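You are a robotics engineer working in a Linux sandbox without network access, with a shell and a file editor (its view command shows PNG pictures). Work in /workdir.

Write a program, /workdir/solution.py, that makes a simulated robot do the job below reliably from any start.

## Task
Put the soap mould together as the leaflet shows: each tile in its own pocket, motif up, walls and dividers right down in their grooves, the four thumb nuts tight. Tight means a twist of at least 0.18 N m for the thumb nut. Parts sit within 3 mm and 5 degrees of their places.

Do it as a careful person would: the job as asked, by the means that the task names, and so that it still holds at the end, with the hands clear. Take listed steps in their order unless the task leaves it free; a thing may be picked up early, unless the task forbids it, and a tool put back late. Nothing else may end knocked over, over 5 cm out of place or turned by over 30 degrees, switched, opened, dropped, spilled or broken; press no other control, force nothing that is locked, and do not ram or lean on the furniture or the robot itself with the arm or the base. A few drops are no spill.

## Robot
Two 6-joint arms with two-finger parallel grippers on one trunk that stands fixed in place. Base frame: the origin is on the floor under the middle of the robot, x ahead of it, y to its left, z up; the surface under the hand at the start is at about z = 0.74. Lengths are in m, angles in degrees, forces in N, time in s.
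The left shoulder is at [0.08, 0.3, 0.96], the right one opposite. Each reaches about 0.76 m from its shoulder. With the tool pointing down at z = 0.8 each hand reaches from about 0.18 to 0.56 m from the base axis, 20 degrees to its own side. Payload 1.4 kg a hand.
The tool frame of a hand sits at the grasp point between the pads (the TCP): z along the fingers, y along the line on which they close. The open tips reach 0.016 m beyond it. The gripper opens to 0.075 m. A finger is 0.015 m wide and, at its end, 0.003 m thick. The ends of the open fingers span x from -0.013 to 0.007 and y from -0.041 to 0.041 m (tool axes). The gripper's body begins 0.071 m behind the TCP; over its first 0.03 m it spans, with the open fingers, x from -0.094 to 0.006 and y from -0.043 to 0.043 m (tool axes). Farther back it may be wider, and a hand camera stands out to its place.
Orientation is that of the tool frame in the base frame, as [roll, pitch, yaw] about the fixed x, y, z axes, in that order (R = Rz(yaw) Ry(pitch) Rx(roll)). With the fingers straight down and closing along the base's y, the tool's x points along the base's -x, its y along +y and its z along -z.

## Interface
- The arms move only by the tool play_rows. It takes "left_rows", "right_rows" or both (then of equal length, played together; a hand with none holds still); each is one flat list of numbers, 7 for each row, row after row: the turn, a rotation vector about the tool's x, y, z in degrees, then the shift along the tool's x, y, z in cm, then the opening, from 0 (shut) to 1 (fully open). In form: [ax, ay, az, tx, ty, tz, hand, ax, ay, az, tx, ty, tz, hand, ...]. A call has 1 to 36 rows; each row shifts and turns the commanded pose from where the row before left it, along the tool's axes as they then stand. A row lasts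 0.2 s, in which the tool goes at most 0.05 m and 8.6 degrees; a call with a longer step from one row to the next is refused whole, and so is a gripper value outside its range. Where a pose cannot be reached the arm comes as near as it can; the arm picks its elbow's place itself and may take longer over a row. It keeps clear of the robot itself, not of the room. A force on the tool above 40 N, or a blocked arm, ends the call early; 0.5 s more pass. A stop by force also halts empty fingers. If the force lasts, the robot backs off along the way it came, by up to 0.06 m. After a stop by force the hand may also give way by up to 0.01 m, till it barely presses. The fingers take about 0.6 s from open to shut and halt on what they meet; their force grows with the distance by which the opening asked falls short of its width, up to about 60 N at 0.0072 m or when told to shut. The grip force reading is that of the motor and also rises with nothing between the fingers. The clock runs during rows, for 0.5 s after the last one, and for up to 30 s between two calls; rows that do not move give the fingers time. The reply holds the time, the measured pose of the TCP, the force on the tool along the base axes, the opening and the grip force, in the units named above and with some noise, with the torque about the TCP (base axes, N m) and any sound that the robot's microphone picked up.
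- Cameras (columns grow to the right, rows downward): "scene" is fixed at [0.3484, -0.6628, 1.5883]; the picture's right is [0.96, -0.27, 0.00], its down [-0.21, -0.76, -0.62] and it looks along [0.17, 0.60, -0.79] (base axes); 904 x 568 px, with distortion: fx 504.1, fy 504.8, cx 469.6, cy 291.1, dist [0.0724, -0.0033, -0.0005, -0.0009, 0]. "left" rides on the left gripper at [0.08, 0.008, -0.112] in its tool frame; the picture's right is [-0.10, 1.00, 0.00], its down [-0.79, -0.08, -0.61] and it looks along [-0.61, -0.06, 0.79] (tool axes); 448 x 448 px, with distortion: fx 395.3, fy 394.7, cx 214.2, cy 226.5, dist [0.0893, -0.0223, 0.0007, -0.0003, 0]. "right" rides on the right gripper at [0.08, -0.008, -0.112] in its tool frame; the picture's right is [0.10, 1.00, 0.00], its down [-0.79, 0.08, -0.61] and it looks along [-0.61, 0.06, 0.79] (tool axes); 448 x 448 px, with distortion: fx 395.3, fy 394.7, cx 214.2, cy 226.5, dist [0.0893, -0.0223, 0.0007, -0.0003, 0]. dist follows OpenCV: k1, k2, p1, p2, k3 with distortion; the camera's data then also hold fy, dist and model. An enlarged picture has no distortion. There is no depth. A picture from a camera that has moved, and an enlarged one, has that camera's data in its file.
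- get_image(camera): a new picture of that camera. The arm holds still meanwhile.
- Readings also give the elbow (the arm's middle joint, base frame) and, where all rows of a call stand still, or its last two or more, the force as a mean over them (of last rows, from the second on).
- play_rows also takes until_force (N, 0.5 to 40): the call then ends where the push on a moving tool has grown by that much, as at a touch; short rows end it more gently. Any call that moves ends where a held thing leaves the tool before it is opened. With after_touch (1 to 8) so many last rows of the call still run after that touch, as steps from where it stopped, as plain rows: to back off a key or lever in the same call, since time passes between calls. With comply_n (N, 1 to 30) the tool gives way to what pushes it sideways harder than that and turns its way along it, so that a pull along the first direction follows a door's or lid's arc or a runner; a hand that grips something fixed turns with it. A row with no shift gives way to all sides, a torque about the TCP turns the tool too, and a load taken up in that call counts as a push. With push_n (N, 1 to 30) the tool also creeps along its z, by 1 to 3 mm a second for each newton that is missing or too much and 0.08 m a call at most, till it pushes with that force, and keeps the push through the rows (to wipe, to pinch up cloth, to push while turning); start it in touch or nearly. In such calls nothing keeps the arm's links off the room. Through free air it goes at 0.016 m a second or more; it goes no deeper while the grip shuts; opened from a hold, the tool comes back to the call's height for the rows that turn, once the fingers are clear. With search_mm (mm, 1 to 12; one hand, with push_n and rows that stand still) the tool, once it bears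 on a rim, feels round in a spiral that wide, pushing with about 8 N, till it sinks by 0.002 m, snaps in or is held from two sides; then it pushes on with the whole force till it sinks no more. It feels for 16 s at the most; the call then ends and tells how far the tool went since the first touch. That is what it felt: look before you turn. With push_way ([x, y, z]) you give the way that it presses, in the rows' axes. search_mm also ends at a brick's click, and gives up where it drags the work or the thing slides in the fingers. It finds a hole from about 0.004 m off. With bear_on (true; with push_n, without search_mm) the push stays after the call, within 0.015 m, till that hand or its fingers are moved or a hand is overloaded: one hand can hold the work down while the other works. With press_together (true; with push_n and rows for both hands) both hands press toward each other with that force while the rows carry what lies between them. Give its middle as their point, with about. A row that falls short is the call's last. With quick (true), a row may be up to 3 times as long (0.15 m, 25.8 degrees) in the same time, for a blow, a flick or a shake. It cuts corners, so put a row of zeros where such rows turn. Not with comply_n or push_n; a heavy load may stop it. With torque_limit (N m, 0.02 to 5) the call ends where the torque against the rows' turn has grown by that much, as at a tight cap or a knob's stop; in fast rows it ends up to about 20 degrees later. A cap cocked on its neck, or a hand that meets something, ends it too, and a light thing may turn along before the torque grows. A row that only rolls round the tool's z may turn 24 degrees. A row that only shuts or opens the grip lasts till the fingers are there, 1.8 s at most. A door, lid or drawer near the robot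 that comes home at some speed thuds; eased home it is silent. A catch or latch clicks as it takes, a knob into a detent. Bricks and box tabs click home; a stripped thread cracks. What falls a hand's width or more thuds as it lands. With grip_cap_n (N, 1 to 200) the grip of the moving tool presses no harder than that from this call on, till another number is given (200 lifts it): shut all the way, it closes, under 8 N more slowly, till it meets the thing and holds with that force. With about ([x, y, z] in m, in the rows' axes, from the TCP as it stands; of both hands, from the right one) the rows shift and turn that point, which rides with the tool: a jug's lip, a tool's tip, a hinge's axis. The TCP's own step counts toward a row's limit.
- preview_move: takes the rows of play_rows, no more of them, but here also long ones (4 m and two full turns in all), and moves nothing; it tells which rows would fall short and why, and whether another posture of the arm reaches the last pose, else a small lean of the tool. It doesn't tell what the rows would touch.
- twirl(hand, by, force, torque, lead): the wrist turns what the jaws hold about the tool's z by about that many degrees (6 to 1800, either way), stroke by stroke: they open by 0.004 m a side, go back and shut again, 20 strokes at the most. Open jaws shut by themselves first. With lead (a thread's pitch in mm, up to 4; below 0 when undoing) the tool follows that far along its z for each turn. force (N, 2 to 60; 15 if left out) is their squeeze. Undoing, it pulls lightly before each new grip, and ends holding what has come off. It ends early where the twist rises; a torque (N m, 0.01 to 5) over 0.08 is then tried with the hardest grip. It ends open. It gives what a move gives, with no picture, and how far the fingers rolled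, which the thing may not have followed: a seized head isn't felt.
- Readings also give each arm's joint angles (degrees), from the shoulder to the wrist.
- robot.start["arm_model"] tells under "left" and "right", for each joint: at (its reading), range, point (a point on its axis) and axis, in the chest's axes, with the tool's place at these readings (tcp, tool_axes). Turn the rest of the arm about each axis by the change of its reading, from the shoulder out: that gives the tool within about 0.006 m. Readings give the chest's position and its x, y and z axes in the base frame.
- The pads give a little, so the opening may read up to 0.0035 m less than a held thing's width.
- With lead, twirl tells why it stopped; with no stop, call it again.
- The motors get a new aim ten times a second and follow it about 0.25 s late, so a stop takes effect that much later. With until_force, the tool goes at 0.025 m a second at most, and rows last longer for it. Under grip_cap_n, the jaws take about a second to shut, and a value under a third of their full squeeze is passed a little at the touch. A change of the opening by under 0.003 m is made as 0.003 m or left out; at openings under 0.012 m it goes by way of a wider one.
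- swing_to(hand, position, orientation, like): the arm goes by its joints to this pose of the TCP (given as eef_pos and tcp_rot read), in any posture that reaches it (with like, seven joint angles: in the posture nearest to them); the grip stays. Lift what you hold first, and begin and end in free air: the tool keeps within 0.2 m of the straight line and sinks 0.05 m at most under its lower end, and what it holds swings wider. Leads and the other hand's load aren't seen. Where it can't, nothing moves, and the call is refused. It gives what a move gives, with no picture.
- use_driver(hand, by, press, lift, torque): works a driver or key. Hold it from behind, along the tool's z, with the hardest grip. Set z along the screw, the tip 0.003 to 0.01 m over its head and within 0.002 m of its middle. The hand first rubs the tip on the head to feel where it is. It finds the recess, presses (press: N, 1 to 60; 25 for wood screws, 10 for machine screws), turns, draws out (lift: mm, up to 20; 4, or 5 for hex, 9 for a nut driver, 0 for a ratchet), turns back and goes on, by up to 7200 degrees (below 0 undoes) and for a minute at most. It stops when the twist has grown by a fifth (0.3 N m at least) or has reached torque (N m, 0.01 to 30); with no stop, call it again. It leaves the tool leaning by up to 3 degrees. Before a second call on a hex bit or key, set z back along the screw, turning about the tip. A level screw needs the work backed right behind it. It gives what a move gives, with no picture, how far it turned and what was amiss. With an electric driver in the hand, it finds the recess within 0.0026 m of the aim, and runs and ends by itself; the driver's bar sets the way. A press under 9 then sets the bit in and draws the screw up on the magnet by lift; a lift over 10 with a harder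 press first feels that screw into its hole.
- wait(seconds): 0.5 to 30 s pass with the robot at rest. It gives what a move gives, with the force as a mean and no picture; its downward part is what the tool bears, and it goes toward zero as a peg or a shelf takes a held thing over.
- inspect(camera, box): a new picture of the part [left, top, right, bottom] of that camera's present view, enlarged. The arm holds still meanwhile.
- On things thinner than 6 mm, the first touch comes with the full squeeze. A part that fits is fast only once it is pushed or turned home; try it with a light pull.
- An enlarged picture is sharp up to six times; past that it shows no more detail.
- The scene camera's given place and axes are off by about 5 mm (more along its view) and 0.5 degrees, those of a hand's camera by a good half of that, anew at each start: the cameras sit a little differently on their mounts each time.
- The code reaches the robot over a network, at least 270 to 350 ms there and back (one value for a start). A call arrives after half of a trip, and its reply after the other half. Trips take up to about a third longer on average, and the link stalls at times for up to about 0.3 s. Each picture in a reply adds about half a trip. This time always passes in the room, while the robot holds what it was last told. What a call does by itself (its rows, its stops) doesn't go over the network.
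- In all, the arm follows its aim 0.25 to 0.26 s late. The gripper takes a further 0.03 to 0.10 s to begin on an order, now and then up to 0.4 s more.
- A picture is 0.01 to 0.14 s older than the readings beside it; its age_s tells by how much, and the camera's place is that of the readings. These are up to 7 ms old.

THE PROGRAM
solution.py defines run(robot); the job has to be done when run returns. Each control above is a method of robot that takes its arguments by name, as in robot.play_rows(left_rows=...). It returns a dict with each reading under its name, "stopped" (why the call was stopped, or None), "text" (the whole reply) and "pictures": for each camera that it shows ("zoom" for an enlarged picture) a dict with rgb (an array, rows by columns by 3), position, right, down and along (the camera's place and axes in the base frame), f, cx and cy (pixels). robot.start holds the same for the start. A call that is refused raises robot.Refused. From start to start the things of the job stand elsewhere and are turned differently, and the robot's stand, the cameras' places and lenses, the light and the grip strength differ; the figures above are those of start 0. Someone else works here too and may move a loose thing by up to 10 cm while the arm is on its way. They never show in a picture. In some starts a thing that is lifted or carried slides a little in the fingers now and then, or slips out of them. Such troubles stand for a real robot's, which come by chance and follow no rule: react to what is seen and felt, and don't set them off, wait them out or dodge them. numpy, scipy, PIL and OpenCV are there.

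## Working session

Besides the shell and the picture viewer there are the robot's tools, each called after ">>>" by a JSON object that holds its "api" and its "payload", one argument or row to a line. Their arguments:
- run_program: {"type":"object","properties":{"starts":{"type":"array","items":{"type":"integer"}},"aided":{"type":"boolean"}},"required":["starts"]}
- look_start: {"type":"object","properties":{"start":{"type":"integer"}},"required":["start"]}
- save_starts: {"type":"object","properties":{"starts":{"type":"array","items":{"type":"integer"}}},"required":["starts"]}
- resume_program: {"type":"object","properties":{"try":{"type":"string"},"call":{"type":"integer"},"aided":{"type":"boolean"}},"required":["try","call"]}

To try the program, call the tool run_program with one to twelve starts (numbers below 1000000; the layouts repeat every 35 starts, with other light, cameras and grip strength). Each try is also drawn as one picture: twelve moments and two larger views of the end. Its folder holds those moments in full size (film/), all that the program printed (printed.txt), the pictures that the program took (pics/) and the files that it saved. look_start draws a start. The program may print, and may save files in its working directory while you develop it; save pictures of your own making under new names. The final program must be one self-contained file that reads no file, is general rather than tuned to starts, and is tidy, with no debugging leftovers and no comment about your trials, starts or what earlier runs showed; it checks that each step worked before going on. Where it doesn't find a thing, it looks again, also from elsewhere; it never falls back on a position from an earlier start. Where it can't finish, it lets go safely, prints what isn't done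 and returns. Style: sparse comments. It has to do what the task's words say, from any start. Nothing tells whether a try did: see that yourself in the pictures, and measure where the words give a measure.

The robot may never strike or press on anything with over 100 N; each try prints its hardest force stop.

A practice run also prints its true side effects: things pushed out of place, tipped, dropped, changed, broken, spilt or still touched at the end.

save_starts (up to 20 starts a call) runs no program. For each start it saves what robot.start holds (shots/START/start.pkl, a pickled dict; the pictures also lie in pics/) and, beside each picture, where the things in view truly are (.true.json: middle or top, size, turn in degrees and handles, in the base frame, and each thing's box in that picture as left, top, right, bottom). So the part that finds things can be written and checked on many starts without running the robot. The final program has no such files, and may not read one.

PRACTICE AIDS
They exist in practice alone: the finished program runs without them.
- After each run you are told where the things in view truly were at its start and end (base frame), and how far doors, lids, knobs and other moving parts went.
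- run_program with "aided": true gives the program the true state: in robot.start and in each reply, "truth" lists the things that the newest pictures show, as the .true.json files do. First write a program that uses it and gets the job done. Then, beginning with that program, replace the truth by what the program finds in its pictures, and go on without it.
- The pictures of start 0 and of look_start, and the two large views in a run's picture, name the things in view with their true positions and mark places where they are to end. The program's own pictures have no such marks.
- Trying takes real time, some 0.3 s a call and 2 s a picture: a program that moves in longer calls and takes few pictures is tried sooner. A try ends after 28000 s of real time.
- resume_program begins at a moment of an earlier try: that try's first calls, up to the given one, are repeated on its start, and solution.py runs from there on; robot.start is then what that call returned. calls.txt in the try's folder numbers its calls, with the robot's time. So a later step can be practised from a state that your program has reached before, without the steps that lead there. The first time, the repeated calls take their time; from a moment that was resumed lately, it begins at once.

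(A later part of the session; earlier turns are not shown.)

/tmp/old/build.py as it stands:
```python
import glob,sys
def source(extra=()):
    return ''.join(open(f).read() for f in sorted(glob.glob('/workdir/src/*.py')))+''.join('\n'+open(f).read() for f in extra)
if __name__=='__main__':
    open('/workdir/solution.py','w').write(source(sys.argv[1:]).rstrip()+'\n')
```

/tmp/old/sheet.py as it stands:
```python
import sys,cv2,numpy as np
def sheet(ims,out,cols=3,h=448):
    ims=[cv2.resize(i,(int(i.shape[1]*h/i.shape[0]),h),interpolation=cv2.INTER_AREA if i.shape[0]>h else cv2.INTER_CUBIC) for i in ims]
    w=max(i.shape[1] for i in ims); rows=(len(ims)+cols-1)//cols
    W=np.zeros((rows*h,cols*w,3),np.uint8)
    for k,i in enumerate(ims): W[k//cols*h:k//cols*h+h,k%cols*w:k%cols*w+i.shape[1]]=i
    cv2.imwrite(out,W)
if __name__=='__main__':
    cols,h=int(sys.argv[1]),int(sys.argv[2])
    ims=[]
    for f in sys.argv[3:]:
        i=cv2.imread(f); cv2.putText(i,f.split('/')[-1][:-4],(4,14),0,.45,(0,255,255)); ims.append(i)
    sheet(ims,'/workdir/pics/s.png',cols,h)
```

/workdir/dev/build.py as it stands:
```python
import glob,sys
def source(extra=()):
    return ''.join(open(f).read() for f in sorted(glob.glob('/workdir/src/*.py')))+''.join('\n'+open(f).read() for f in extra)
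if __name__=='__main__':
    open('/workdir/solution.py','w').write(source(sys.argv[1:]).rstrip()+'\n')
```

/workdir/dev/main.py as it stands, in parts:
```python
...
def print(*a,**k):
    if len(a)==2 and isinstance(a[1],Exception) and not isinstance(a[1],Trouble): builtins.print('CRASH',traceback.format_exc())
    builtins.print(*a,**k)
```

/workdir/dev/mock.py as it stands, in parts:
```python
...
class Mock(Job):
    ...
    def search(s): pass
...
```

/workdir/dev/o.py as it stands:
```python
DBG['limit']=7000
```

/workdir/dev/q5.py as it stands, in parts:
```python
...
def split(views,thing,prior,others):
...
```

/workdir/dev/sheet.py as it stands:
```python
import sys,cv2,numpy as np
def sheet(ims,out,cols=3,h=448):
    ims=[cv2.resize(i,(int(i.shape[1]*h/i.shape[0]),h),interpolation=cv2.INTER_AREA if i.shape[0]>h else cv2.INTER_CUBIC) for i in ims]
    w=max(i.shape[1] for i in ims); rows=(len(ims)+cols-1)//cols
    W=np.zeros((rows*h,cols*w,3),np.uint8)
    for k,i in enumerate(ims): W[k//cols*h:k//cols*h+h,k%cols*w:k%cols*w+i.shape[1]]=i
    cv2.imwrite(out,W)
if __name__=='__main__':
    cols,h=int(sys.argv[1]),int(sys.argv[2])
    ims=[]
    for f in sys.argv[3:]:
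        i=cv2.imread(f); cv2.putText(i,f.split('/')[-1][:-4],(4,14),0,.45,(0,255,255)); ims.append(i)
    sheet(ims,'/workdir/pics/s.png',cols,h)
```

```bash
cd /workdir && sed -n 95,187p src/10_shapes.py; cat dev/stress.py
```

```text
FEET, PLATE, POCKET_DEPTH, STUD_TOP = 3.6, 20, 5.4, 91
RACK_SLOTS = (-0.04, 0, 0.04)
NUT_RIMS, NUT_HEAD = np.array([(7, 0), (12.1, 5.5), (12.1, 15)]) * MM, UP * 10.2 * MM
STUDS = [(x, y) for y in (83.5, -83.5) for x in (-104, 104)]
POCKETS = {'pink': (-57, 38.5), 'yellow': (0, 38.5), 'teal': (57, 38.5),
           'purple': (-57, -38.5), 'orange': (0, -38.5), 'blue': (57, -38.5)}


def base_shape():
    floor = PLATE - POCKET_DEPTH
    boxes = [(-130, 130, -100, 100, 0, floor)]
    boxes += [(a, b, -100, 100, floor, PLATE) for a, b in ((-130, -82.8), (-31.2, -25.8), (25.8, 31.2), (82.8, 130))]
    boxes += [(-130, 130, a, b, floor, PLATE) for a, b in ((-100, -74.3), (-2.7, 2.7), (74.3, 100))]
    boxes += [(x - 2.5, x + 2.5, y - 2.5, y + 2.5, PLATE, STUD_TOP - 1) for x, y in STUDS]
    shape = Shape((260, 200, PLATE), boxes).prism(rectangle(260, 200), FEET, PLATE, lower=0.6)
    for x, y in POCKETS.values():
        shape.prism(rectangle(51.6, 71.6, x, y), floor, PLATE, hollow=True, lower=0.3)
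    for x, y in STUDS:
        shape.rod(x, y, 2.9, PLATE + 2, STUD_TOP - 1.5).ring(x, y, STUD_TOP, 2.0, weight=0.4)
    for a, b in (((-45, -100), (-45, -93.8)), ((-45, -93.8), (45, -93.8)), ((45, -93.8), (45, -100))):
        shape.edge((*a, PLATE), (*b, PLATE), UP, UP, 99, 99)
    return shape


def rack_shape():
    outline, fill = notched(110, 0, 20, [(y / MM, 6.4, 14) for y in RACK_SLOTS])
    axes = np.array([[0, 1, 0], [0, 0, 1], [1, 0, 0]], float)
    return Shape((120, 110, 20), [(-60, 60) + f for f in fill]).prism(outline, -60, 60, axes, lower=1.0)


def nut_shape():
    discs = [(-r * c, r * c, -r * s, r * s, low, high) for r, low, high in ((12.1, 5.5, 15), (7, 0, 5.5))
             for c, s in ((0.97, 0.24), (0.83, 0.56), (0.56, 0.83), (0.24, 0.97))]
    shape = Shape((24, 24, 15), discs).ring(0, 0, 15, 11.8, side=1).ring(0, 0, 15, 3.25, weight=1.5)
    shape.ring(0, 0, 5.5, 12.1, side=1, weight=0.6, face=-UP).ring(0, 0, 0, 7, side=1, weight=0.5, face=-UP)
    return shape.rod(0, 0, 12.2, 6, 14).rod(0, 0, 7.1, 0.5, 5)


def open_fingers_shape():
    """The outline of the open fingers as a hand's camera sees it, in the tool's frame."""
    outline = np.array([(6.4, 14.6, -29.6), (6.4, 11.4, -21.6), (6.4, 7.8, -13.6), (6.4, 6.2, -5.6), (6.4, 4.8, 2.4),
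                        (6.4, 3.4, 10.4), (6.4, 2.7, 14.4), (6.4, 0, 14.4), (0.4, 0, 14.7), (-4.6, 0, 14.5),
                        (-8.6, 0, 10.2), (-13.6, 0, 4.9), (-21.6, 0, -5.6), (-31.6, 0, -21.8)]) + (0, 37.5, 0)
    shape, facing = Shape((0, 0, 0), [0] * 6), np.array([0.6, 0, -0.8])
    for points in (outline, outline * (1, -1, 1)):
            shape.edge(a, b, facing, facing, 99, 99)
    shape.points[:, 15] = 1
    return shape


SHAPES = {
    'fingers': open_fingers_shape(),
    'base': base_shape(),
    'tile': block(70, 50, 14),
    'long wall': wall(244, 18, [(-89, 13.2, 5), (-28.5, 6.2, 4), (28.5, 6.2, 4), (89, 13.2, 5)])
    .ring(-104, 0, 50, 3.5).ring(104, 0, 50, 3.5),
    'end wall': wall(157, 12, [(0, 6.2, 4)]),
    'long divider': divider(172, (-28.5, 28.5), True),
    'cross divider': divider(155, (0,), False),
    'bar': block(196, 34, 10).ring(-83.5, 0, 10, 4.1).ring(83.5, 0, 10, 4.1),
    'nut': nut_shape(),
    'rack': rack_shape(),
    'deck': Shape((0, 0, 0), [(-200, 176, -465, 465, 50, 126), (-20, 120, 235, 365, 126, 330), (-20, 120, -365, -235, 126, 330)]),
    'upper arm': Shape((0, 0, 0), [(-30, 70, -55, 55, -50, 310)]),
    'forearm': Shape((0, 0, 0), [(-85, 75, -60, 60, 215, 340), (-85, 10, -50, 50, 340, 550)]),
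    'wrist': Shape((0, 0, 0), [(-85, 5, -50, 50, 470, 625), (-145, -85, -36, 36, 545, 620)]),
    'hand': Shape((0, 0, 0), [(-86, -2, -42, 42, -210, -100), (-97, 8, -55, 55, -100, -55), (0, 100, -22, 22, -142, -106)]),
    'finger': Shape((0, 0, 0), [(-13, 8, 0, 5, 7, 17), (-23, 8, 0, 7, -3, 7), (-35, 8, 0, 9, -13, -3), (-46, 8, 0, 13, -23, -13),
                                (-67, 8, 0, 20, -37, -23), (-97, 8, 0, 28, -55, -37)]),
}


class Thing(Node):
    def __init__(self, kind, T, name=None, parent=None):
        super().__init__(T, parent)
        self.kind, self.name, self.shape = kind, name or kind, SHAPES[kind]
        self.tint = self.handled = self.fallen = 0


DECK = Thing('deck', shift(z=TABLE))


def blocked(eye, points, boxes):
    """Which of the sight lines from the eye to the points pass through a box."""
    way = points - eye
    way = np.where(abs(way) < 1e-9, 1e-9, way)
    t = (boxes[None] - eye[None, None, :, None]) / way[:, None, :, None]
    enter = np.minimum(t[..., 0], t[..., 1]).max(2)
    leave = np.maximum(t[..., 0], t[..., 1]).min(2)
    return ((enter < leave) & (enter < 1) & (leave > 0)).any(1)


# ======== dev only: lets parts go during their first swing, to exercise the recovery
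SR=np.random.default_rng()
DROP={'tile':0.1,'long wall':0.35,'end wall':0.35,'long divider':0.5,'cross divider':0.5,'bar':0.2,'nut':0.15}
_pick=Job.pick
def pick(self,way):
    _pick(self,way); p=way.part
    DBG['drop']=not p.__dict__.get('dropped') and SR.random()<DROP[p.kind]
    if DBG['drop']: p.dropped=1
Job.pick=pick
_swing=Job.swing
def swing(self,arm,T,opening=None):
    DBG['swinging']=arm.held is not None
    try: _swing(self,arm,T,opening)
    finally: DBG['swinging']=False
Job.swing=swing
_play3=Rig.play
def play(self,paths,**o):
    if DBG.get('drop') and DBG.get('swinging'):
        DBG['drop']=False; (arm,path),=paths.items(); n=int(SR.integers(3,7))
        poses=[arm.aim]+(line(arm.aim,path[0],0.04,8*DEG)+list(path[1:]))[:n]
        steps=np.array([to_twist(inverse(a)@b) for a,b in zip(poses,poses[1:])]); g=np.zeros(len(steps)); g[-2:]=min((arm.width+0.008)/WIDEST,1)
        self.update(self.robot.play_rows(**{arm.name+'_rows':np.round(np.c_[steps[:,3:]/DEG,steps[:,:3]*100,g],5).ravel().tolist()}))
        say('DROPPED',arm.held.name,xy(arm.held.world))
        _play3(self,{arm:[arm.read]*4}); raise Trouble('test drop did not fall')
    return _play3(self,paths,**o)
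Job.pick=pick; Rig.play=play
```

```bash
cd /workdir && ls runs/055_start213/fits | sed -n 1,200p | tr '\n' ' ' | cut -c1-1500; grep -h "> pick.*\(pink\|blue\|teal\|orange\|yellow\|purple\)" runs/055_start213/printed.txt | cut -c1-110
```

```text
0010_calibrate.jpg 0012_calibrate.jpg 0014_calibrate.jpg 0016_calibrate.jpg 0018_calibrate.jpg 0020_calibrate.jpg 0023_calibrate.jpg 0025_calibrate.jpg 0027_calibrate.jpg 0029_calibrate.jpg 0031_calibrate.jpg 0033_calibrate.jpg 0060_sight.jpg 0062_sight.jpg 0069_watch.jpg 0073_sight.jpg 0075_sight.jpg 0082_watch.jpg 0086_sight.jpg 0089_sight.jpg 0091_sight.jpg 0099_watch.jpg 0104_sight.jpg 0106_sight.jpg 0108_sight.jpg 0114_watch.jpg 0118_sight.jpg 0121_sight.jpg 0128_watch.jpg 0133_sight.jpg 0136_sight.jpg 0138_sight.jpg 0146_watch.jpg 0151_sight.jpg 0154_sight.jpg 0156_sight.jpg 0173_sight.jpg 0175_sight.jpg 0183_sight.jpg 0186_sight.jpg 0188_sight.jpg 0196_watch.jpg 0199_watch.jpg 0202_watch.jpg 0206_watch.jpg 0209_sight.jpg 0211_sight.jpg 0213_sight.jpg 0222_watch.jpg 0225_watch.jpg 0228_watch.jpg 0232_watch.jpg 0235_sight.jpg 0244_watch.jpg 0247_watch.jpg 0250_watch.jpg 0253_watch.jpg 0257_watch.jpg 0260_sight.jpg 0262_sight.jpg 0271_watch.jpg 0274_watch.jpg 0277_watch.jpg 0280_watch.jpg 0284_watch.jpg 0287_sight.jpg 0289_sight.jpg 0298_watch.jpg 0301_watch.jpg 0304_watch.jpg 0308_watch.jpg 0311_sight.jpg 0313_sight.jpg 0328_sight.jpg 0330_sight.jpg 0338_watch.jpg 0341_watch.jpg 0344_watch.jpg 0348_watch.jpg 0351_sight.jpg 0353_sight.jpg 0363_watch.jpg 0366_watch.jpg 0369_watch.jpg 0372_watch.jpg 0375_watch.jpg 0378_watch.jpg 0381_watch.jpg 0384_watch.jpg 0387_watch.jpg 0391_watch.jpg 0394_sight.jpg 0396_sight.jpg 0405_watch.jpg 0408_watch.jpg 0411_watch.jpg 0414_watch.j
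[183 380s] > pick right yellow(0.424,-0.521,0.740,103) cost 1.7 lean 0 tilt 10 at 2 open 68
[206 418s] > pick right orange(0.513,-0.511,0.740,172) cost 1.7 lean 0 tilt 10 at 2 open 68
[232 465s] > pick right pink(0.497,-0.417,0.740,-8) cost 2.7 lean 0 tilt 25 at -6 open 68
[257 510s] > pick right teal(0.511,-0.314,0.740,-0) cost 2.7 lean 0 tilt 25 at -6 open 68
[284 552s] > pick right purple(0.415,-0.299,0.740,-164) cost 1.6 lean 0 tilt 5 at 1 open 68
[308 590s] > pick right blue(0.378,-0.392,0.740,-12) cost 1.6 lean 0 tilt 5 at -1 open 68
[326 623s] > pick right blue(0.420,-0.270,0.740,-7) cost 1.6 lean 0 tilt 5 at -1 open 68
```

```bash
cd /workdir && R=runs/055_start213/fits && python dev/sheet.py 4 400 $R/0186_sight.jpg $R/0211_sight.jpg $R/0235_sight.jpg $R/0260_sight.jpg $R/0287_sight.jpg $R/0330_sight.jpg runs/055_start217/fits/$(ls runs/055_start217/fits | grep sight | sed -n 6p) runs/055_start216/fits/$(ls runs/055_start216/fits | grep sight | sed -n 22p)
```

```text
(no output)
```

View /workdir/pics/s.png

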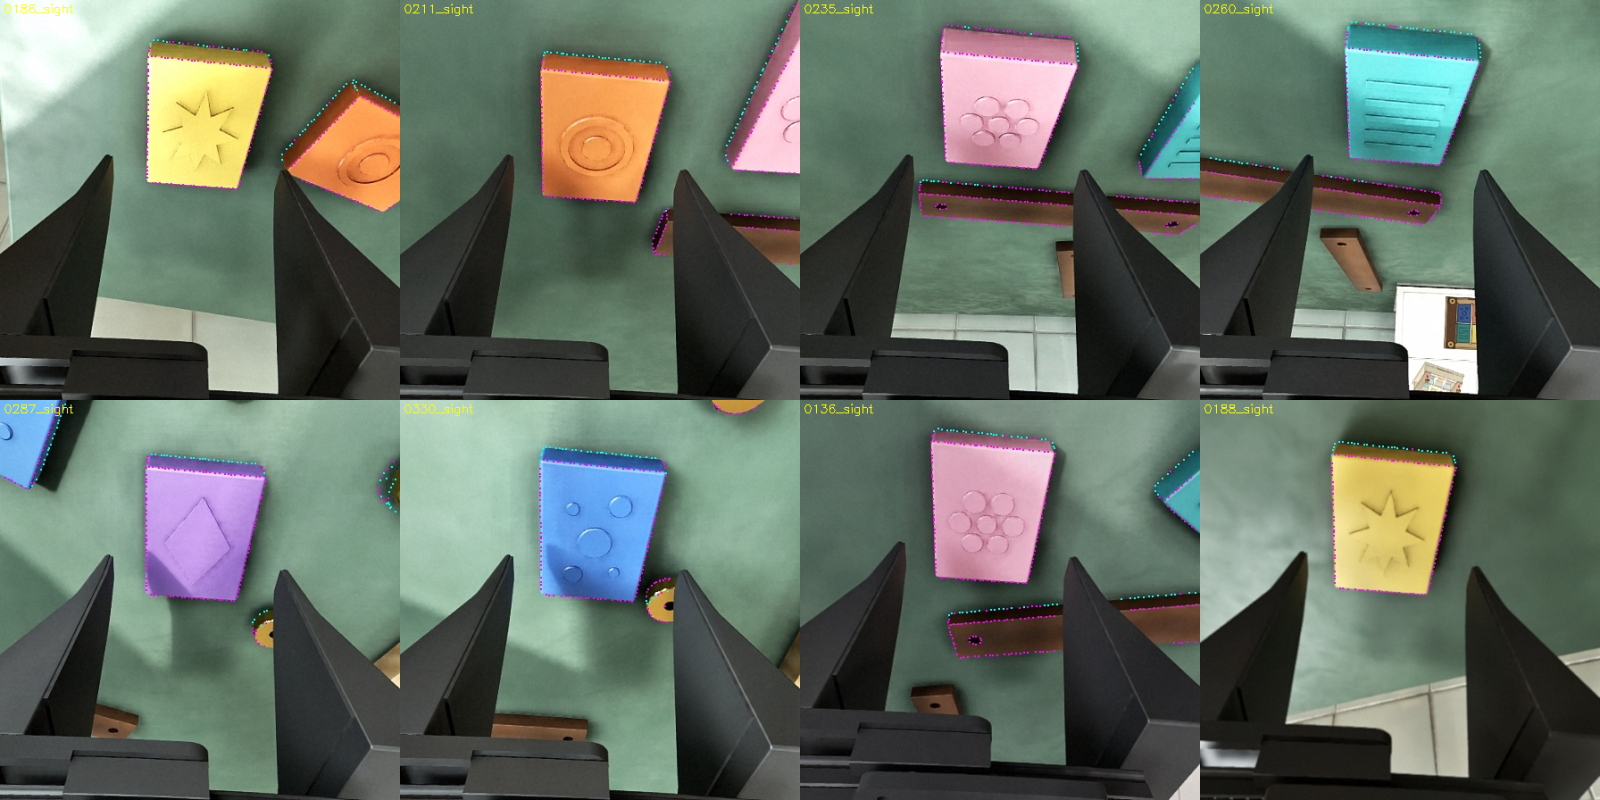

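```bash
cd /workdir && cat > dev/q36.py <<'EOF'
import glob,re,os,cv2,numpy as np
ims=[]
for f in sorted(glob.glob('/workdir/runs/0[3-9]*/printed.txt')):
    L=open(f).read().split('\n'); want=None;picked=False
    for l in L:
        m=re.search(r'the (pink|blue|teal|orange|yellow|purple) slipped|DROPPED (pink|blue|teal|orange|yellow|purple)',l)
        if m and l.startswith('['): want=m[1] or m[2]; picked=False
        if want and re.search(r'> pick \w+ '+want,l): picked=l
        m=re.match(r'\[(\d+) .*fit sight',l)
        if m and picked:
            p=f.replace('printed.txt','fits/%04d_sight.jpg'%int(m[1]))
            if os.path.exists(p):
                im=cv2.imread(p)[10:290,90:370].copy(); cv2.putText(im,f.split('/')[3][:3]+'_'+f.split('/')[3][9:]+' '+want,(2,12),0,0.5,(0,255,255),1); ims.append(cv2.resize(im,(200,200),interpolation=cv2.INTER_AREA))
            want=None;picked=False
print(len(ims)); ims+=[ims[0]*0]*(-len(ims)%8)
cv2.imwrite('/workdir/pics/s.png',np.vstack([np.hstack(ims[i:i+8]) for i in range(0,len(ims),8)]))
EOF
python dev/q36.py
```

```text
24
```

View /workdir/pics/s.png

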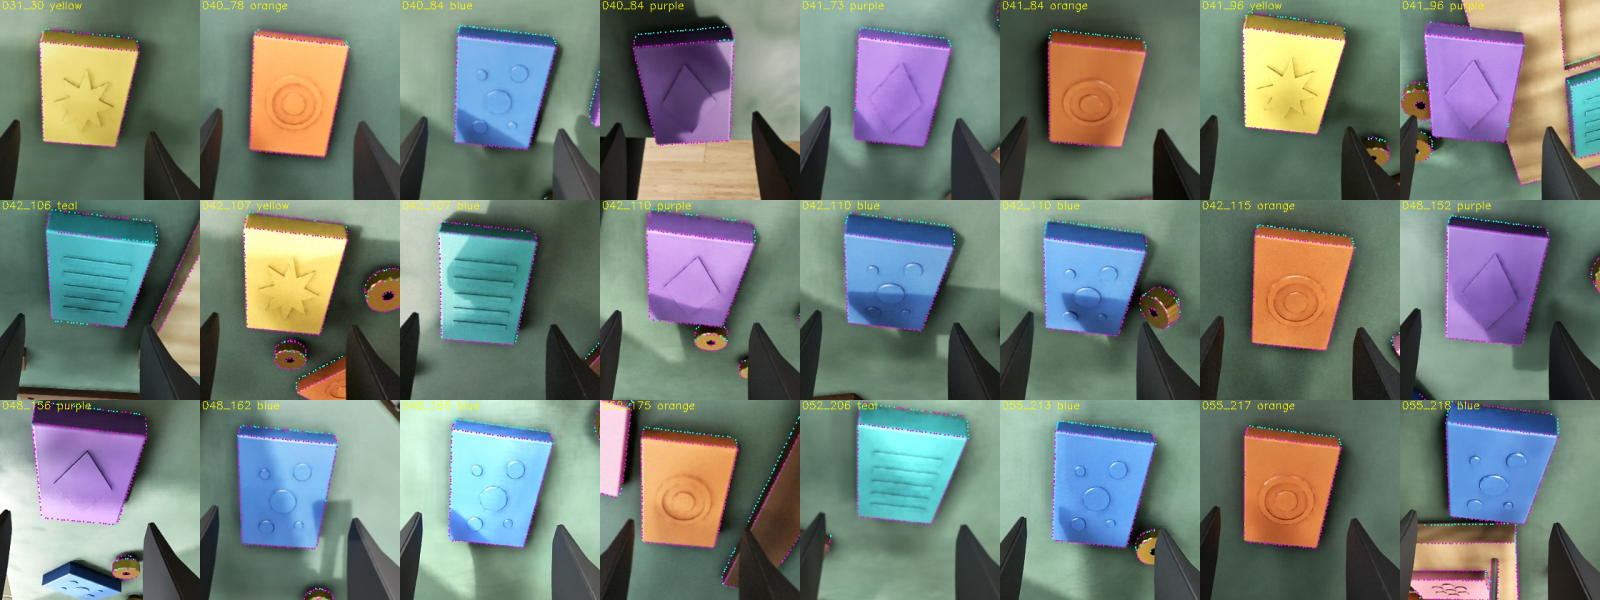

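```bash
cd /workdir && python dev/build.py dev/debug.py dev/main.py dev/o.py && python -c "import ast;ast.parse(open('solution.py').read())" && python -m pyflakes solution.py 2>&1 | grep -v "imported but\|redefinition" | head; rm -rf /tmp/src_056 && cp -r src /tmp/src_056
```

```text
python3.13: No module named pyflakes
```

>>> {"api": "run_program", "payload": {
  "starts": [220,221,222,223,224,225,226,227,228,229]
}}

```text
start 220: the program ran to its end; ended at 1935 s after 990 calls; force stops 0; side effects: none; picture: runs/056_start220/film.png
truly, at the start (base frame, m): mould base middle [0.449, -0.017, 0.786], turned -97.0 degrees; pink motif tile middle [0.344, -0.325, 0.747], turned -110.0 degrees; yellow motif tile middle [0.244, -0.513, 0.747], turned -113.0 degrees; teal motif tile middle [0.389, -0.211, 0.747], turned -93.0 degrees; purple motif tile middle [0.252, -0.203, 0.747], turned -4.0 degrees; orange motif tile middle [0.35, -0.448, 0.747], turned -72.0 degrees; blue motif tile middle [0.237, -0.356, 0.747], turned 161.0 degrees; long wall middle [0.238, 0.401, 0.765], turned 96.0 degrees; end wall middle [0.347, 0.233, 0.765], turned 89.0 degrees; cross divider middle [0.483, 0.319, 0.771], turned -82.0 degrees; clamp bar middle [0.507, -0.334, 0.745], turned -86.0 degrees; long wall middle [0.301, 0.215, 0.765], turned 86.0 degrees; end wall middle [0.388, 0.255, 0.765], turned -89.0 degrees; cross divider middle [0.523, 0.325, 0.771], turned -82.0 degrees; clamp bar middle [0.645, -0.287, 0.745], turned 115.0 degrees; long divider middle [0.443, 0.313, 0.771], turned -82.0 degrees
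truly, at the end (base frame, m): mould base middle [0.425, -0.001, 0.786], turned -96.0 degrees; pink motif tile middle [0.469, 0.052, 0.762], turned -96.0 degrees; yellow motif tile middle [0.463, -0.005, 0.762], turned -96.0 degrees; teal motif tile middle [0.457, -0.062, 0.762], turned -96.0 degrees; purple motif tile middle [0.393, 0.06, 0.762], turned -96.0 degrees; orange motif tile middle [0.387, 0.004, 0.762], turned -96.0 degrees; blue motif tile middle [0.38, -0.054, 0.762], turned -96.0 degrees; long wall middle [0.342, 0.008, 0.785], turned -96.0 degrees; end wall middle [0.416, -0.089, 0.785], turned -6.0 degrees; cross divider middle [0.422, -0.029, 0.785], turned -6.0 degrees; clamp bar middle [0.414, -0.104, 0.815], turned 174.0 degrees; long wall middle [0.508, -0.01, 0.785], turned 84.0 degrees; end wall middle [0.435, 0.088, 0.785], turned 174.0 degrees; cross divider middle [0.428, 0.028, 0.785], turned -6.0 degrees; clamp bar middle [0.435, 0.102, 0.815], turned 174.0 degrees; long divider middle [0.425, -0.001, 0.785], turned -96.0 degrees
 grew by the amount asked; the commanded pose is now the measured one
[986 3320s] TEXT ["right joints allow a turn about the tool's z of: [10.0, -230.0]", 'stopped in row 7 (right hand): the torque grew by the amount asked; the commanded pose is now the measured one']
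[986 3320s]   twist True 0.45 [-0.05, 0.27, 0.03] w 23.6 52.8
The mould is put together.
[990 3329s] END 19 done; MB 259 cpu 185
                                                                                                                                                                                                                                                                                                                                                                                                                                                                                                                                                                                                                                                                                                                                                                                                                                                                                                                                                                                                                                                                                                                                                                                                                                                                                                                                                                                                                                                                                                                                                                                                                                                                                                                                                                                                                                                                                                                                                                                                                                                                                                                                                                                    .

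start 221: the program ran to its end; ended at 2011 s after 1055 calls; force stops 0; side effects: none; picture: runs/056_start221/film.png
truly, at the start (base frame, m): mould base middle [0.481, -0.047, 0.786], turned -87.0 degrees; pink motif tile middle [0.557, -0.346, 0.747], turned -104.0 degrees; yellow motif tile middle [0.343, -0.429, 0.747], turned 25.0 degrees; teal motif tile middle [0.459, -0.271, 0.747], turned -116.0 degrees; purple motif tile middle [0.36, -0.237, 0.747], turned -81.0 degrees; orange motif tile middle [0.531, -0.445, 0.747], turned -179.0 degrees; blue motif tile middle [0.342, -0.315, 0.747], turned -97.0 degrees; long wall middle [0.317, 0.304, 0.765], turned -88.0 degrees; end wall middle [0.441, 0.307, 0.765], turned 89.0 degrees; cross divider middle [0.615, 0.222, 0.771], turned -64.0 degrees; clamp bar middle [0.68, -0.391, 0.745], turned 108.0 degrees; long wall middle [0.393, 0.258, 0.765], turned 93.0 degrees; end wall middle [0.494, 0.236, 0.765], turned -104.0 degrees; cross divider middle [0.65, 0.239, 0.771], turned -64.0 degrees; clamp bar middle [0.686, -0.042, 0.745], turned -79.0 degrees; long divider middle [0.579, 0.204, 0.771], turned -64.0 degrees
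truly, at the end (base frame, m): mould base middle [0.464, -0.008, 0.786], turned -85.0 degrees; pink motif tile middle [0.497, 0.052, 0.762], turned -85.0 degrees; yellow motif tile middle [0.502, -0.005, 0.762], turned 95.0 degrees; teal motif tile middle [0.506, -0.062, 0.762], turned -85.0 degrees; purple motif tile middle [0.42, 0.046, 0.762], turned -86.0 degrees; blue motif tile middle [0.429, -0.068, 0.762], turned -86.0 degrees; long wall middle [0.38, -0.015, 0.785], turned -86.0 degrees; end wall middle [0.471, -0.096, 0.785], turned 4.0 degrees; cross divider middle [0.466, -0.036, 0.785], turned 4.0 degrees; clamp bar middle [0.471, -0.111, 0.815], turned -175.0 degrees; long wall middle [0.547, -0.002, 0.785], turned 95.0 degrees; end wall middle [0.457, 0.081, 0.785], turned -175.0 degrees; cross divider middle [0.462, 0.02, 0.785], turned 4.0 degrees; clamp bar middle [0.454, 0.096, 0.815], turned -176.0 degrees; long divider middle [0.464, -0.008, 0.785], turned -86.0 degrees; thumb nut middle [0.372, 0.089, 0.827], turned 20.0 degrees
ew by the amount asked; the commanded pose is now the measured one
[1051 3611s] TEXT ["left joints allow a turn about the tool's z of: [210.0, -30.0]", 'stopped in row 7 (left hand): the torque grew by the amount asked; the commanded pose is now the measured one']
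[1051 3611s]   twist True 0.45 [-0.18, -0.11, -0.08] w 23.5 58.9
The mould is put together.
[1055 3617s] END 19 done; MB 203 cpu 192
                                                                                                                                                                                                                                                                                                                                                                                                                                                                                                                                                                                                                                                                                                                                                                                                                                                                                                                                                                                                                                                                                                                                                                                                                                                                                                                                                                                                                                                                                                                                                                                                                                                                                                                                                                                                                                                                                                                                                                                                                                                                                                                                                                                    .

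start 222: the program ran to its end; ended at 2168 s after 1147 calls; force stops 0; side effects: none; picture: runs/056_start222/film.png
truly, at the start (base frame, m): mould base middle [0.567, -0.09, 0.786], turned -24.0 degrees; pink motif tile middle [0.467, -0.397, 0.747], turned -86.0 degrees; yellow motif tile middle [0.365, -0.532, 0.747], turned 122.0 degrees; teal motif tile middle [0.461, -0.286, 0.747], turned -106.0 degrees; purple motif tile middle [0.346, -0.276, 0.747], turned -138.0 degrees; orange motif tile middle [0.48, -0.5, 0.747], turned 68.0 degrees; blue motif tile middle [0.368, -0.412, 0.747], turned -110.0 degrees; long wall middle [0.33, 0.249, 0.765], turned 91.0 degrees; end wall middle [0.435, 0.194, 0.765], turned 97.0 degrees; cross divider middle [0.692, 0.224, 0.771], turned -79.0 degrees; clamp bar middle [0.56, -0.38, 0.745], turned -90.0 degrees; long wall middle [0.381, 0.248, 0.765], turned 93.0 degrees; end wall middle [0.519, 0.261, 0.765], turned -93.0 degrees; cross divider middle [0.732, 0.231, 0.771], turned -79.0 degrees; clamp bar middle [0.719, -0.414, 0.745], turned -33.0 degrees; long divider middle [0.653, 0.216, 0.771], turned -79.0 degrees
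truly, at the end (base frame, m): mould base middle [0.434, -0.006, 0.786], turned 3.0 degrees; pink motif tile middle [0.375, 0.03, 0.762], turned 3.0 degrees; yellow motif tile middle [0.431, 0.033, 0.762], turned -177.0 degrees; teal motif tile middle [0.489, 0.035, 0.762], turned 3.0 degrees; purple motif tile middle [0.379, -0.047, 0.762], turned 3.0 degrees; orange motif tile middle [0.435, -0.044, 0.762], turned -177.0 degrees; blue motif tile middle [0.493, -0.042, 0.762], turned 3.0 degrees; long wall middle [0.43, 0.078, 0.785], turned -177.0 degrees; end wall middle [0.523, -0.001, 0.785], turned 93.0 degrees; cross divider middle [0.405, -0.006, 0.785], turned -87.0 degrees; clamp bar middle [0.33, -0.011, 0.815], turned 93.0 degrees; long wall middle [0.438, -0.089, 0.785], turned 3.0 degrees; end wall middle [0.345, -0.01, 0.785], turned -87.0 degrees; cross divider middle [0.463, -0.004, 0.785], turned -87.0 degrees; clamp bar middle [0.537, 0.001, 0.815], turned 93.0 degrees; long divider middle [0.434, -0.005, 0.785], turned 3.0 degrees
0.26, 0.06] w 23.4 52.4
[1138 3739s]  fit follow_nut 0.70/976 base 0.91/176 [-0.4  0.3  0.   0.   0.  -0.2] [-0.2 -0.  -0.4  0.2 -0.1 -0.1]
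[1141 3754s]   twist True 0.45 [-0.07, -0.19, 0.07] w 24.0 51.7
[1142 3765s]   twist True 0.45 [0.03, 0.14, 0.27] w 23.8 52.7
[1143 3782s]   twist True 0.45 [-0.01, -0.02, 0.47] w 24.4 52.4
The mould is put together.
[1147 3789s] END 19 done; MB 262 cpu 198
                                                                                                                                                                                                                                                                                                                                                                                                                                                                                                                                                                                                                                                                                                                                                                                                                                                                                                                                                                                                                                                                                                                                                                                                                                                                                                                                                                                                                                                                                                                                                                                                                                                                                                                                                                                                                                                                                                                                                                                                                                                                                                                                                                                    .

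start 223: the program ran to its end; ended at 2073 s after 1044 calls; force stops 0; side effects: none; picture: runs/056_start223/film.png
truly, at the start (base frame, m): mould base middle [0.585, 0.02, 0.786], turned -9.0 degrees; pink motif tile middle [0.472, -0.322, 0.747], turned -66.0 degrees; yellow motif tile middle [0.333, -0.492, 0.747], turned -111.0 degrees; teal motif tile middle [0.519, -0.191, 0.747], turned -106.0 degrees; purple motif tile middle [0.399, -0.135, 0.747], turned 1.0 degrees; orange motif tile middle [0.449, -0.5, 0.747], turned 41.0 degrees; blue motif tile middle [0.358, -0.331, 0.747], turned -87.0 degrees; long wall middle [0.333, 0.254, 0.765], turned -92.0 degrees; end wall middle [0.441, 0.293, 0.765], turned 99.0 degrees; cross divider middle [0.633, 0.265, 0.771], turned -84.0 degrees; clamp bar middle [0.661, -0.464, 0.745], turned 121.0 degrees; long wall middle [0.39, 0.293, 0.765], turned 90.0 degrees; end wall middle [0.503, 0.282, 0.765], turned -98.0 degrees; cross divider middle [0.672, 0.269, 0.771], turned -84.0 degrees; clamp bar middle [0.661, -0.234, 0.745], turned 100.0 degrees; long divider middle [0.593, 0.26, 0.771], turned -84.0 degrees
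truly, at the end (base frame, m): mould base middle [0.429, 0.012, 0.786], turned -1.0 degrees; pink motif tile middle [0.373, 0.051, 0.762], turned -1.0 degrees; yellow motif tile middle [0.43, 0.05, 0.762], turned -1.0 degrees; teal motif tile middle [0.487, 0.049, 0.762], turned -1.0 degrees; purple motif tile middle [0.372, -0.025, 0.762], turned -1.0 degrees; orange motif tile middle [0.428, -0.027, 0.762], turned 179.0 degrees; blue motif tile middle [0.486, -0.028, 0.762], turned -1.0 degrees; long wall middle [0.428, -0.072, 0.785], turned -1.0 degrees; end wall middle [0.341, 0.013, 0.785], turned -91.0 degrees; cross divider middle [0.401, 0.013, 0.785], turned 89.0 degrees; clamp bar middle [0.326, 0.015, 0.815], turned -91.0 degrees; long wall middle [0.432, 0.095, 0.785], turned 179.0 degrees; end wall middle [0.519, 0.009, 0.785], turned 89.0 degrees; cross divider middle [0.459, 0.011, 0.785], turned -91.0 degrees; clamp bar middle [0.534, 0.009, 0.815], turned -91.0 degrees; long divider middle [0.43, 0.011, 0.785], turned -1.0 degrees
ew by the amount asked; the commanded pose is now the measured one
[1040 3595s] TEXT ["right joints allow a turn about the tool's z of: [120.0, -110.0]", 'stopped in row 8 (right hand): the torque grew by the amount asked; the commanded pose is now the measured one']
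[1040 3595s]   twist True 0.45 [0.07, 0.0, -0.06] w 23.6 53.6
The mould is put together.
[1044 3601s] END 19 done; MB 250 cpu 187
                                                                                                                                                                                                                                                                                                                                                                                                                                                                                                                                                                                                                                                                                                                                                                                                                                                                                                                                                                                                                                                                                                                                                                                                                                                                                                                                                                                                                                                                                                                                                                                                                                                                                                                                                                                                                                                                                                                                                                                                                                                                                                                                                                                    .

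start 224: the program ran to its end; ended at 2083 s after 1043 calls; force stops 0; side effects: none; picture: runs/056_start224/film.png
truly, at the start (base frame, m): mould base middle [0.458, 0.078, 0.786], turned -89.0 degrees; pink motif tile middle [0.408, -0.24, 0.747], turned -84.0 degrees; yellow motif tile middle [0.297, -0.434, 0.747], turned -59.0 degrees; teal motif tile middle [0.382, -0.116, 0.747], turned -64.0 degrees; purple motif tile middle [0.277, -0.156, 0.747], turned 96.0 degrees; orange motif tile middle [0.44, -0.404, 0.747], turned -18.0 degrees; blue motif tile middle [0.298, -0.235, 0.747], turned -93.0 degrees; long wall middle [0.275, 0.358, 0.765], turned -95.0 degrees; end wall middle [0.399, 0.366, 0.765], turned 86.0 degrees; cross divider middle [0.637, 0.338, 0.771], turned -58.0 degrees; clamp bar middle [0.5, -0.175, 0.745], turned -100.0 degrees; long wall middle [0.335, 0.378, 0.765], turned 85.0 degrees; end wall middle [0.455, 0.406, 0.765], turned -91.0 degrees; cross divider middle [0.671, 0.359, 0.771], turned -58.0 degrees; clamp bar middle [0.636, -0.164, 0.745], turned -104.0 degrees; long divider middle [0.603, 0.317, 0.771], turned -58.0 degrees
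truly, at the end (base frame, m): mould base middle [0.414, 0.069, 0.786], turned -81.0 degrees; pink motif tile middle [0.444, 0.132, 0.762], turned -81.0 degrees; yellow motif tile middle [0.453, 0.075, 0.762], turned -81.0 degrees; teal motif tile middle [0.461, 0.018, 0.762], turned -81.0 degrees; purple motif tile middle [0.367, 0.12, 0.762], turned -81.0 degrees; orange motif tile middle [0.376, 0.064, 0.762], turned -81.0 degrees; blue motif tile middle [0.385, 0.008, 0.762], turned -81.0 degrees; long wall middle [0.497, 0.082, 0.785], turned 99.0 degrees; end wall middle [0.428, -0.019, 0.785], turned 9.0 degrees; cross divider middle [0.419, 0.042, 0.785], turned 9.0 degrees; clamp bar middle [0.43, -0.033, 0.815], turned -171.0 degrees; long wall middle [0.332, 0.057, 0.785], turned -81.0 degrees; end wall middle [0.402, 0.157, 0.785], turned -171.0 degrees; cross divider middle [0.411, 0.098, 0.785], turned 8.0 degrees; clamp bar middle [0.398, 0.172, 0.815], turned -171.0 degrees; long divider middle [0.415, 0.07, 0.785], turned -81.0 degrees
grew by the amount asked; the commanded pose is now the measured one
[1039 3725s] TEXT ["left joints allow a turn about the tool's z of: [160.0, -70.0]", 'stopped in row 8 (left hand): the torque grew by the amount asked; the commanded pose is now the measured one']
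[1039 3725s]   twist True 0.45 [0.07, 0.01, -0.05] w 23.3 56.9
The mould is put together.
[1043 3732s] END 19 done; MB 273 cpu 193
                                                                                                                                                                                                                                                                                                                                                                                                                                                                                                                                                                                                                                                                                                                                                                                                                                                                                                                                                                                                                                                                                                                                                                                                                                                                                                                                                                                                                                                                                                                                                                                                                                                                                                                                                                                                                                                                                                                                                                                                                                                                                                                                                                                    .

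start 225: the program ran to its end; ended at 3858 s after 1946 calls; force stops 6, the hardest at 52 N; side effects: none; picture: runs/056_start225/film.png
truly, at the start (base frame, m): mould base middle [0.5, -0.027, 0.786], turned -177.0 degrees; pink motif tile middle [0.489, -0.376, 0.747], turned -126.0 degrees; yellow motif tile middle [0.311, -0.525, 0.747], turned 166.0 degrees; teal motif tile middle [0.521, -0.194, 0.747], turned -149.0 degrees; purple motif tile middle [0.336, -0.206, 0.747], turned -102.0 degrees; orange motif tile middle [0.484, -0.473, 0.747], turned -106.0 degrees; blue motif tile middle [0.362, -0.413, 0.747], turned -167.0 degrees; long wall middle [0.286, 0.304, 0.765], turned -83.0 degrees; end wall middle [0.497, 0.317, 0.765], turned 87.0 degrees; cross divider middle [0.593, 0.289, 0.771], turned -85.0 degrees; clamp bar middle [0.68, -0.34, 0.745], turned -90.0 degrees; long wall middle [0.343, 0.262, 0.765], turned 94.0 degrees; end wall middle [0.446, 0.218, 0.765], turned -86.0 degrees; cross divider middle [0.632, 0.292, 0.771], turned -85.0 degrees; clamp bar middle [0.587, -0.366, 0.745], turned 77.0 degrees; long divider middle [0.553, 0.285, 0.771], turned -85.0 degrees
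truly, at the end (base frame, m): mould base middle [0.443, -0.009, 0.786], turned 177.0 degrees; pink motif tile middle [0.498, -0.051, 0.762], turned -3.0 degrees; yellow motif tile middle [0.441, -0.048, 0.762], turned -3.0 degrees; teal motif tile middle [0.384, -0.045, 0.762], turned -3.0 degrees; purple motif tile middle [0.502, 0.027, 0.762], turned -4.0 degrees; orange motif tile middle [0.445, 0.03, 0.762], turned -3.0 degrees; blue motif tile middle [0.388, 0.033, 0.762], turned -3.0 degrees; long wall middle [0.438, -0.093, 0.785], turned -3.0 degrees; end wall middle [0.532, -0.013, 0.785], turned 87.0 degrees; cross divider middle [0.415, -0.008, 0.785], turned 87.0 degrees; clamp bar middle [0.522, -0.019, 0.815], turned 87.0 degrees; long wall middle [0.448, 0.075, 0.785], turned 177.0 degrees; end wall middle [0.354, -0.005, 0.785], turned -93.0 degrees; cross divider middle [0.472, -0.011, 0.785], turned 87.0 degrees; clamp bar middle [0.34, -0.003, 0.815], turned -93.0 degrees; long divider middle [0.444, -0.01, 0.785], turned 178.0 degrees
73 base 0.16/210 [  4.6 -12.2   0.    0.    0.    0.3] [ 0.8  0.   2.8 -0.3  0.6  0.1]
[1944 5538s] > lose base(0.409,-0.010,0.740,176)
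[1944 5538s] !! in tighten the mould is not where it was
Trouble: the mould is not where it was
[1944 5538s] > recover
Not done: nut is not tight; nut is not in its place; nut is not in its place; nut is not in its place
[1946 5540s] END 15 done; MB 271 cpu 534
                                                                                                                                                                                                                                                                                                                                                                                                                                                                                                                                                                                                                                                                                                                                                                                                                                                                                                                                                                                                                                                                                                                                                                                                                                                                                                                                                                                                                                                                                                                                                                                                                                                                                                                                                                                                                                                                                                                                                                                                                                                                                                                                                                                    .

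start 226: the program ran to its end; ended at 2454 s after 1310 calls; force stops 0; side effects: none; picture: runs/056_start226/film.png
truly, at the start (base frame, m): mould base middle [0.483, -0.148, 0.786], turned -180.0 degrees; pink motif tile middle [0.428, -0.458, 0.747], turned 44.0 degrees; yellow motif tile middle [0.335, -0.615, 0.747], turned -32.0 degrees; teal motif tile middle [0.398, -0.373, 0.747], turned -95.0 degrees; purple motif tile middle [0.291, -0.326, 0.747], turned 5.0 degrees; orange motif tile middle [0.468, -0.613, 0.747], turned 101.0 degrees; blue motif tile middle [0.311, -0.485, 0.747], turned -121.0 degrees; long wall middle [0.271, 0.211, 0.765], turned -90.0 degrees; end wall middle [0.317, 0.143, 0.765], turned 87.0 degrees; cross divider middle [0.542, 0.203, 0.771], turned -84.0 degrees; clamp bar middle [0.67, -0.429, 0.745], turned -69.0 degrees; long wall middle [0.357, 0.201, 0.765], turned 91.0 degrees; end wall middle [0.419, 0.091, 0.765], turned -93.0 degrees; cross divider middle [0.582, 0.207, 0.771], turned -84.0 degrees; clamp bar middle [0.549, -0.448, 0.745], turned 108.0 degrees; long divider middle [0.502, 0.199, 0.771], turned -84.0 degrees
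truly, at the end (base frame, m): mould base middle [0.418, -0.064, 0.786], turned 178.0 degrees; pink motif tile middle [0.474, -0.105, 0.762], turned 178.0 degrees; yellow motif tile middle [0.417, -0.103, 0.762], turned 178.0 degrees; teal motif tile middle [0.36, -0.101, 0.762], turned -2.0 degrees; purple motif tile middle [0.476, -0.027, 0.762], turned 179.0 degrees; orange motif tile middle [0.42, -0.026, 0.762], turned 178.0 degrees; blue motif tile middle [0.363, -0.024, 0.762], turned -1.0 degrees; long wall middle [0.416, -0.147, 0.785], turned -2.0 degrees; end wall middle [0.508, -0.068, 0.785], turned 88.0 degrees; cross divider middle [0.447, -0.065, 0.785], turned -92.0 degrees; clamp bar middle [0.523, -0.068, 0.815], turned 88.0 degrees; long wall middle [0.421, 0.019, 0.785], turned 178.0 degrees; end wall middle [0.329, -0.062, 0.785], turned -92.0 degrees; cross divider middle [0.391, -0.063, 0.785], turned -92.0 degrees; clamp bar middle [0.314, -0.061, 0.815], turned -92.0 degrees; long divider middle [0.419, -0.065, 0.785], turned -2.0 degrees
.6 52.0
[1303 4380s]  fit follow_nut 0.64/557 base 0.82/40 [ 0.   0.3  0.   0.   0.  -0. ] [-0.  -0.  -0.  -0.1  0.  -0. ]
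[1306 4392s] STOPPED play_rows stopped in row 6 (right hand): the torque grew by the amount asked; the commanded pose is now the measured one
[1306 4392s]   twist True 0.45 [-0.02, -0.03, -0.08] w 23.6 52.3
The mould is put together.
[1310 4399s] END 19 done; MB 257 cpu 211
                                                                                                                                                                                                                                                                                                                                                                                                                                                                                                                                                                                                                                                                                                                                                                                                                                                                                                                                                                                                                                                                                                                                                                                                                                                                                                                                                                                                                                                                                                                                                                                                                                                                                                                                                                                                                                                                                                                                                                                                                                                                                                                                                                                    .

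start 227: the program ran to its end; ended at 2172 s after 1091 calls; force stops 0; side effects: none; picture: runs/056_start227/film.png
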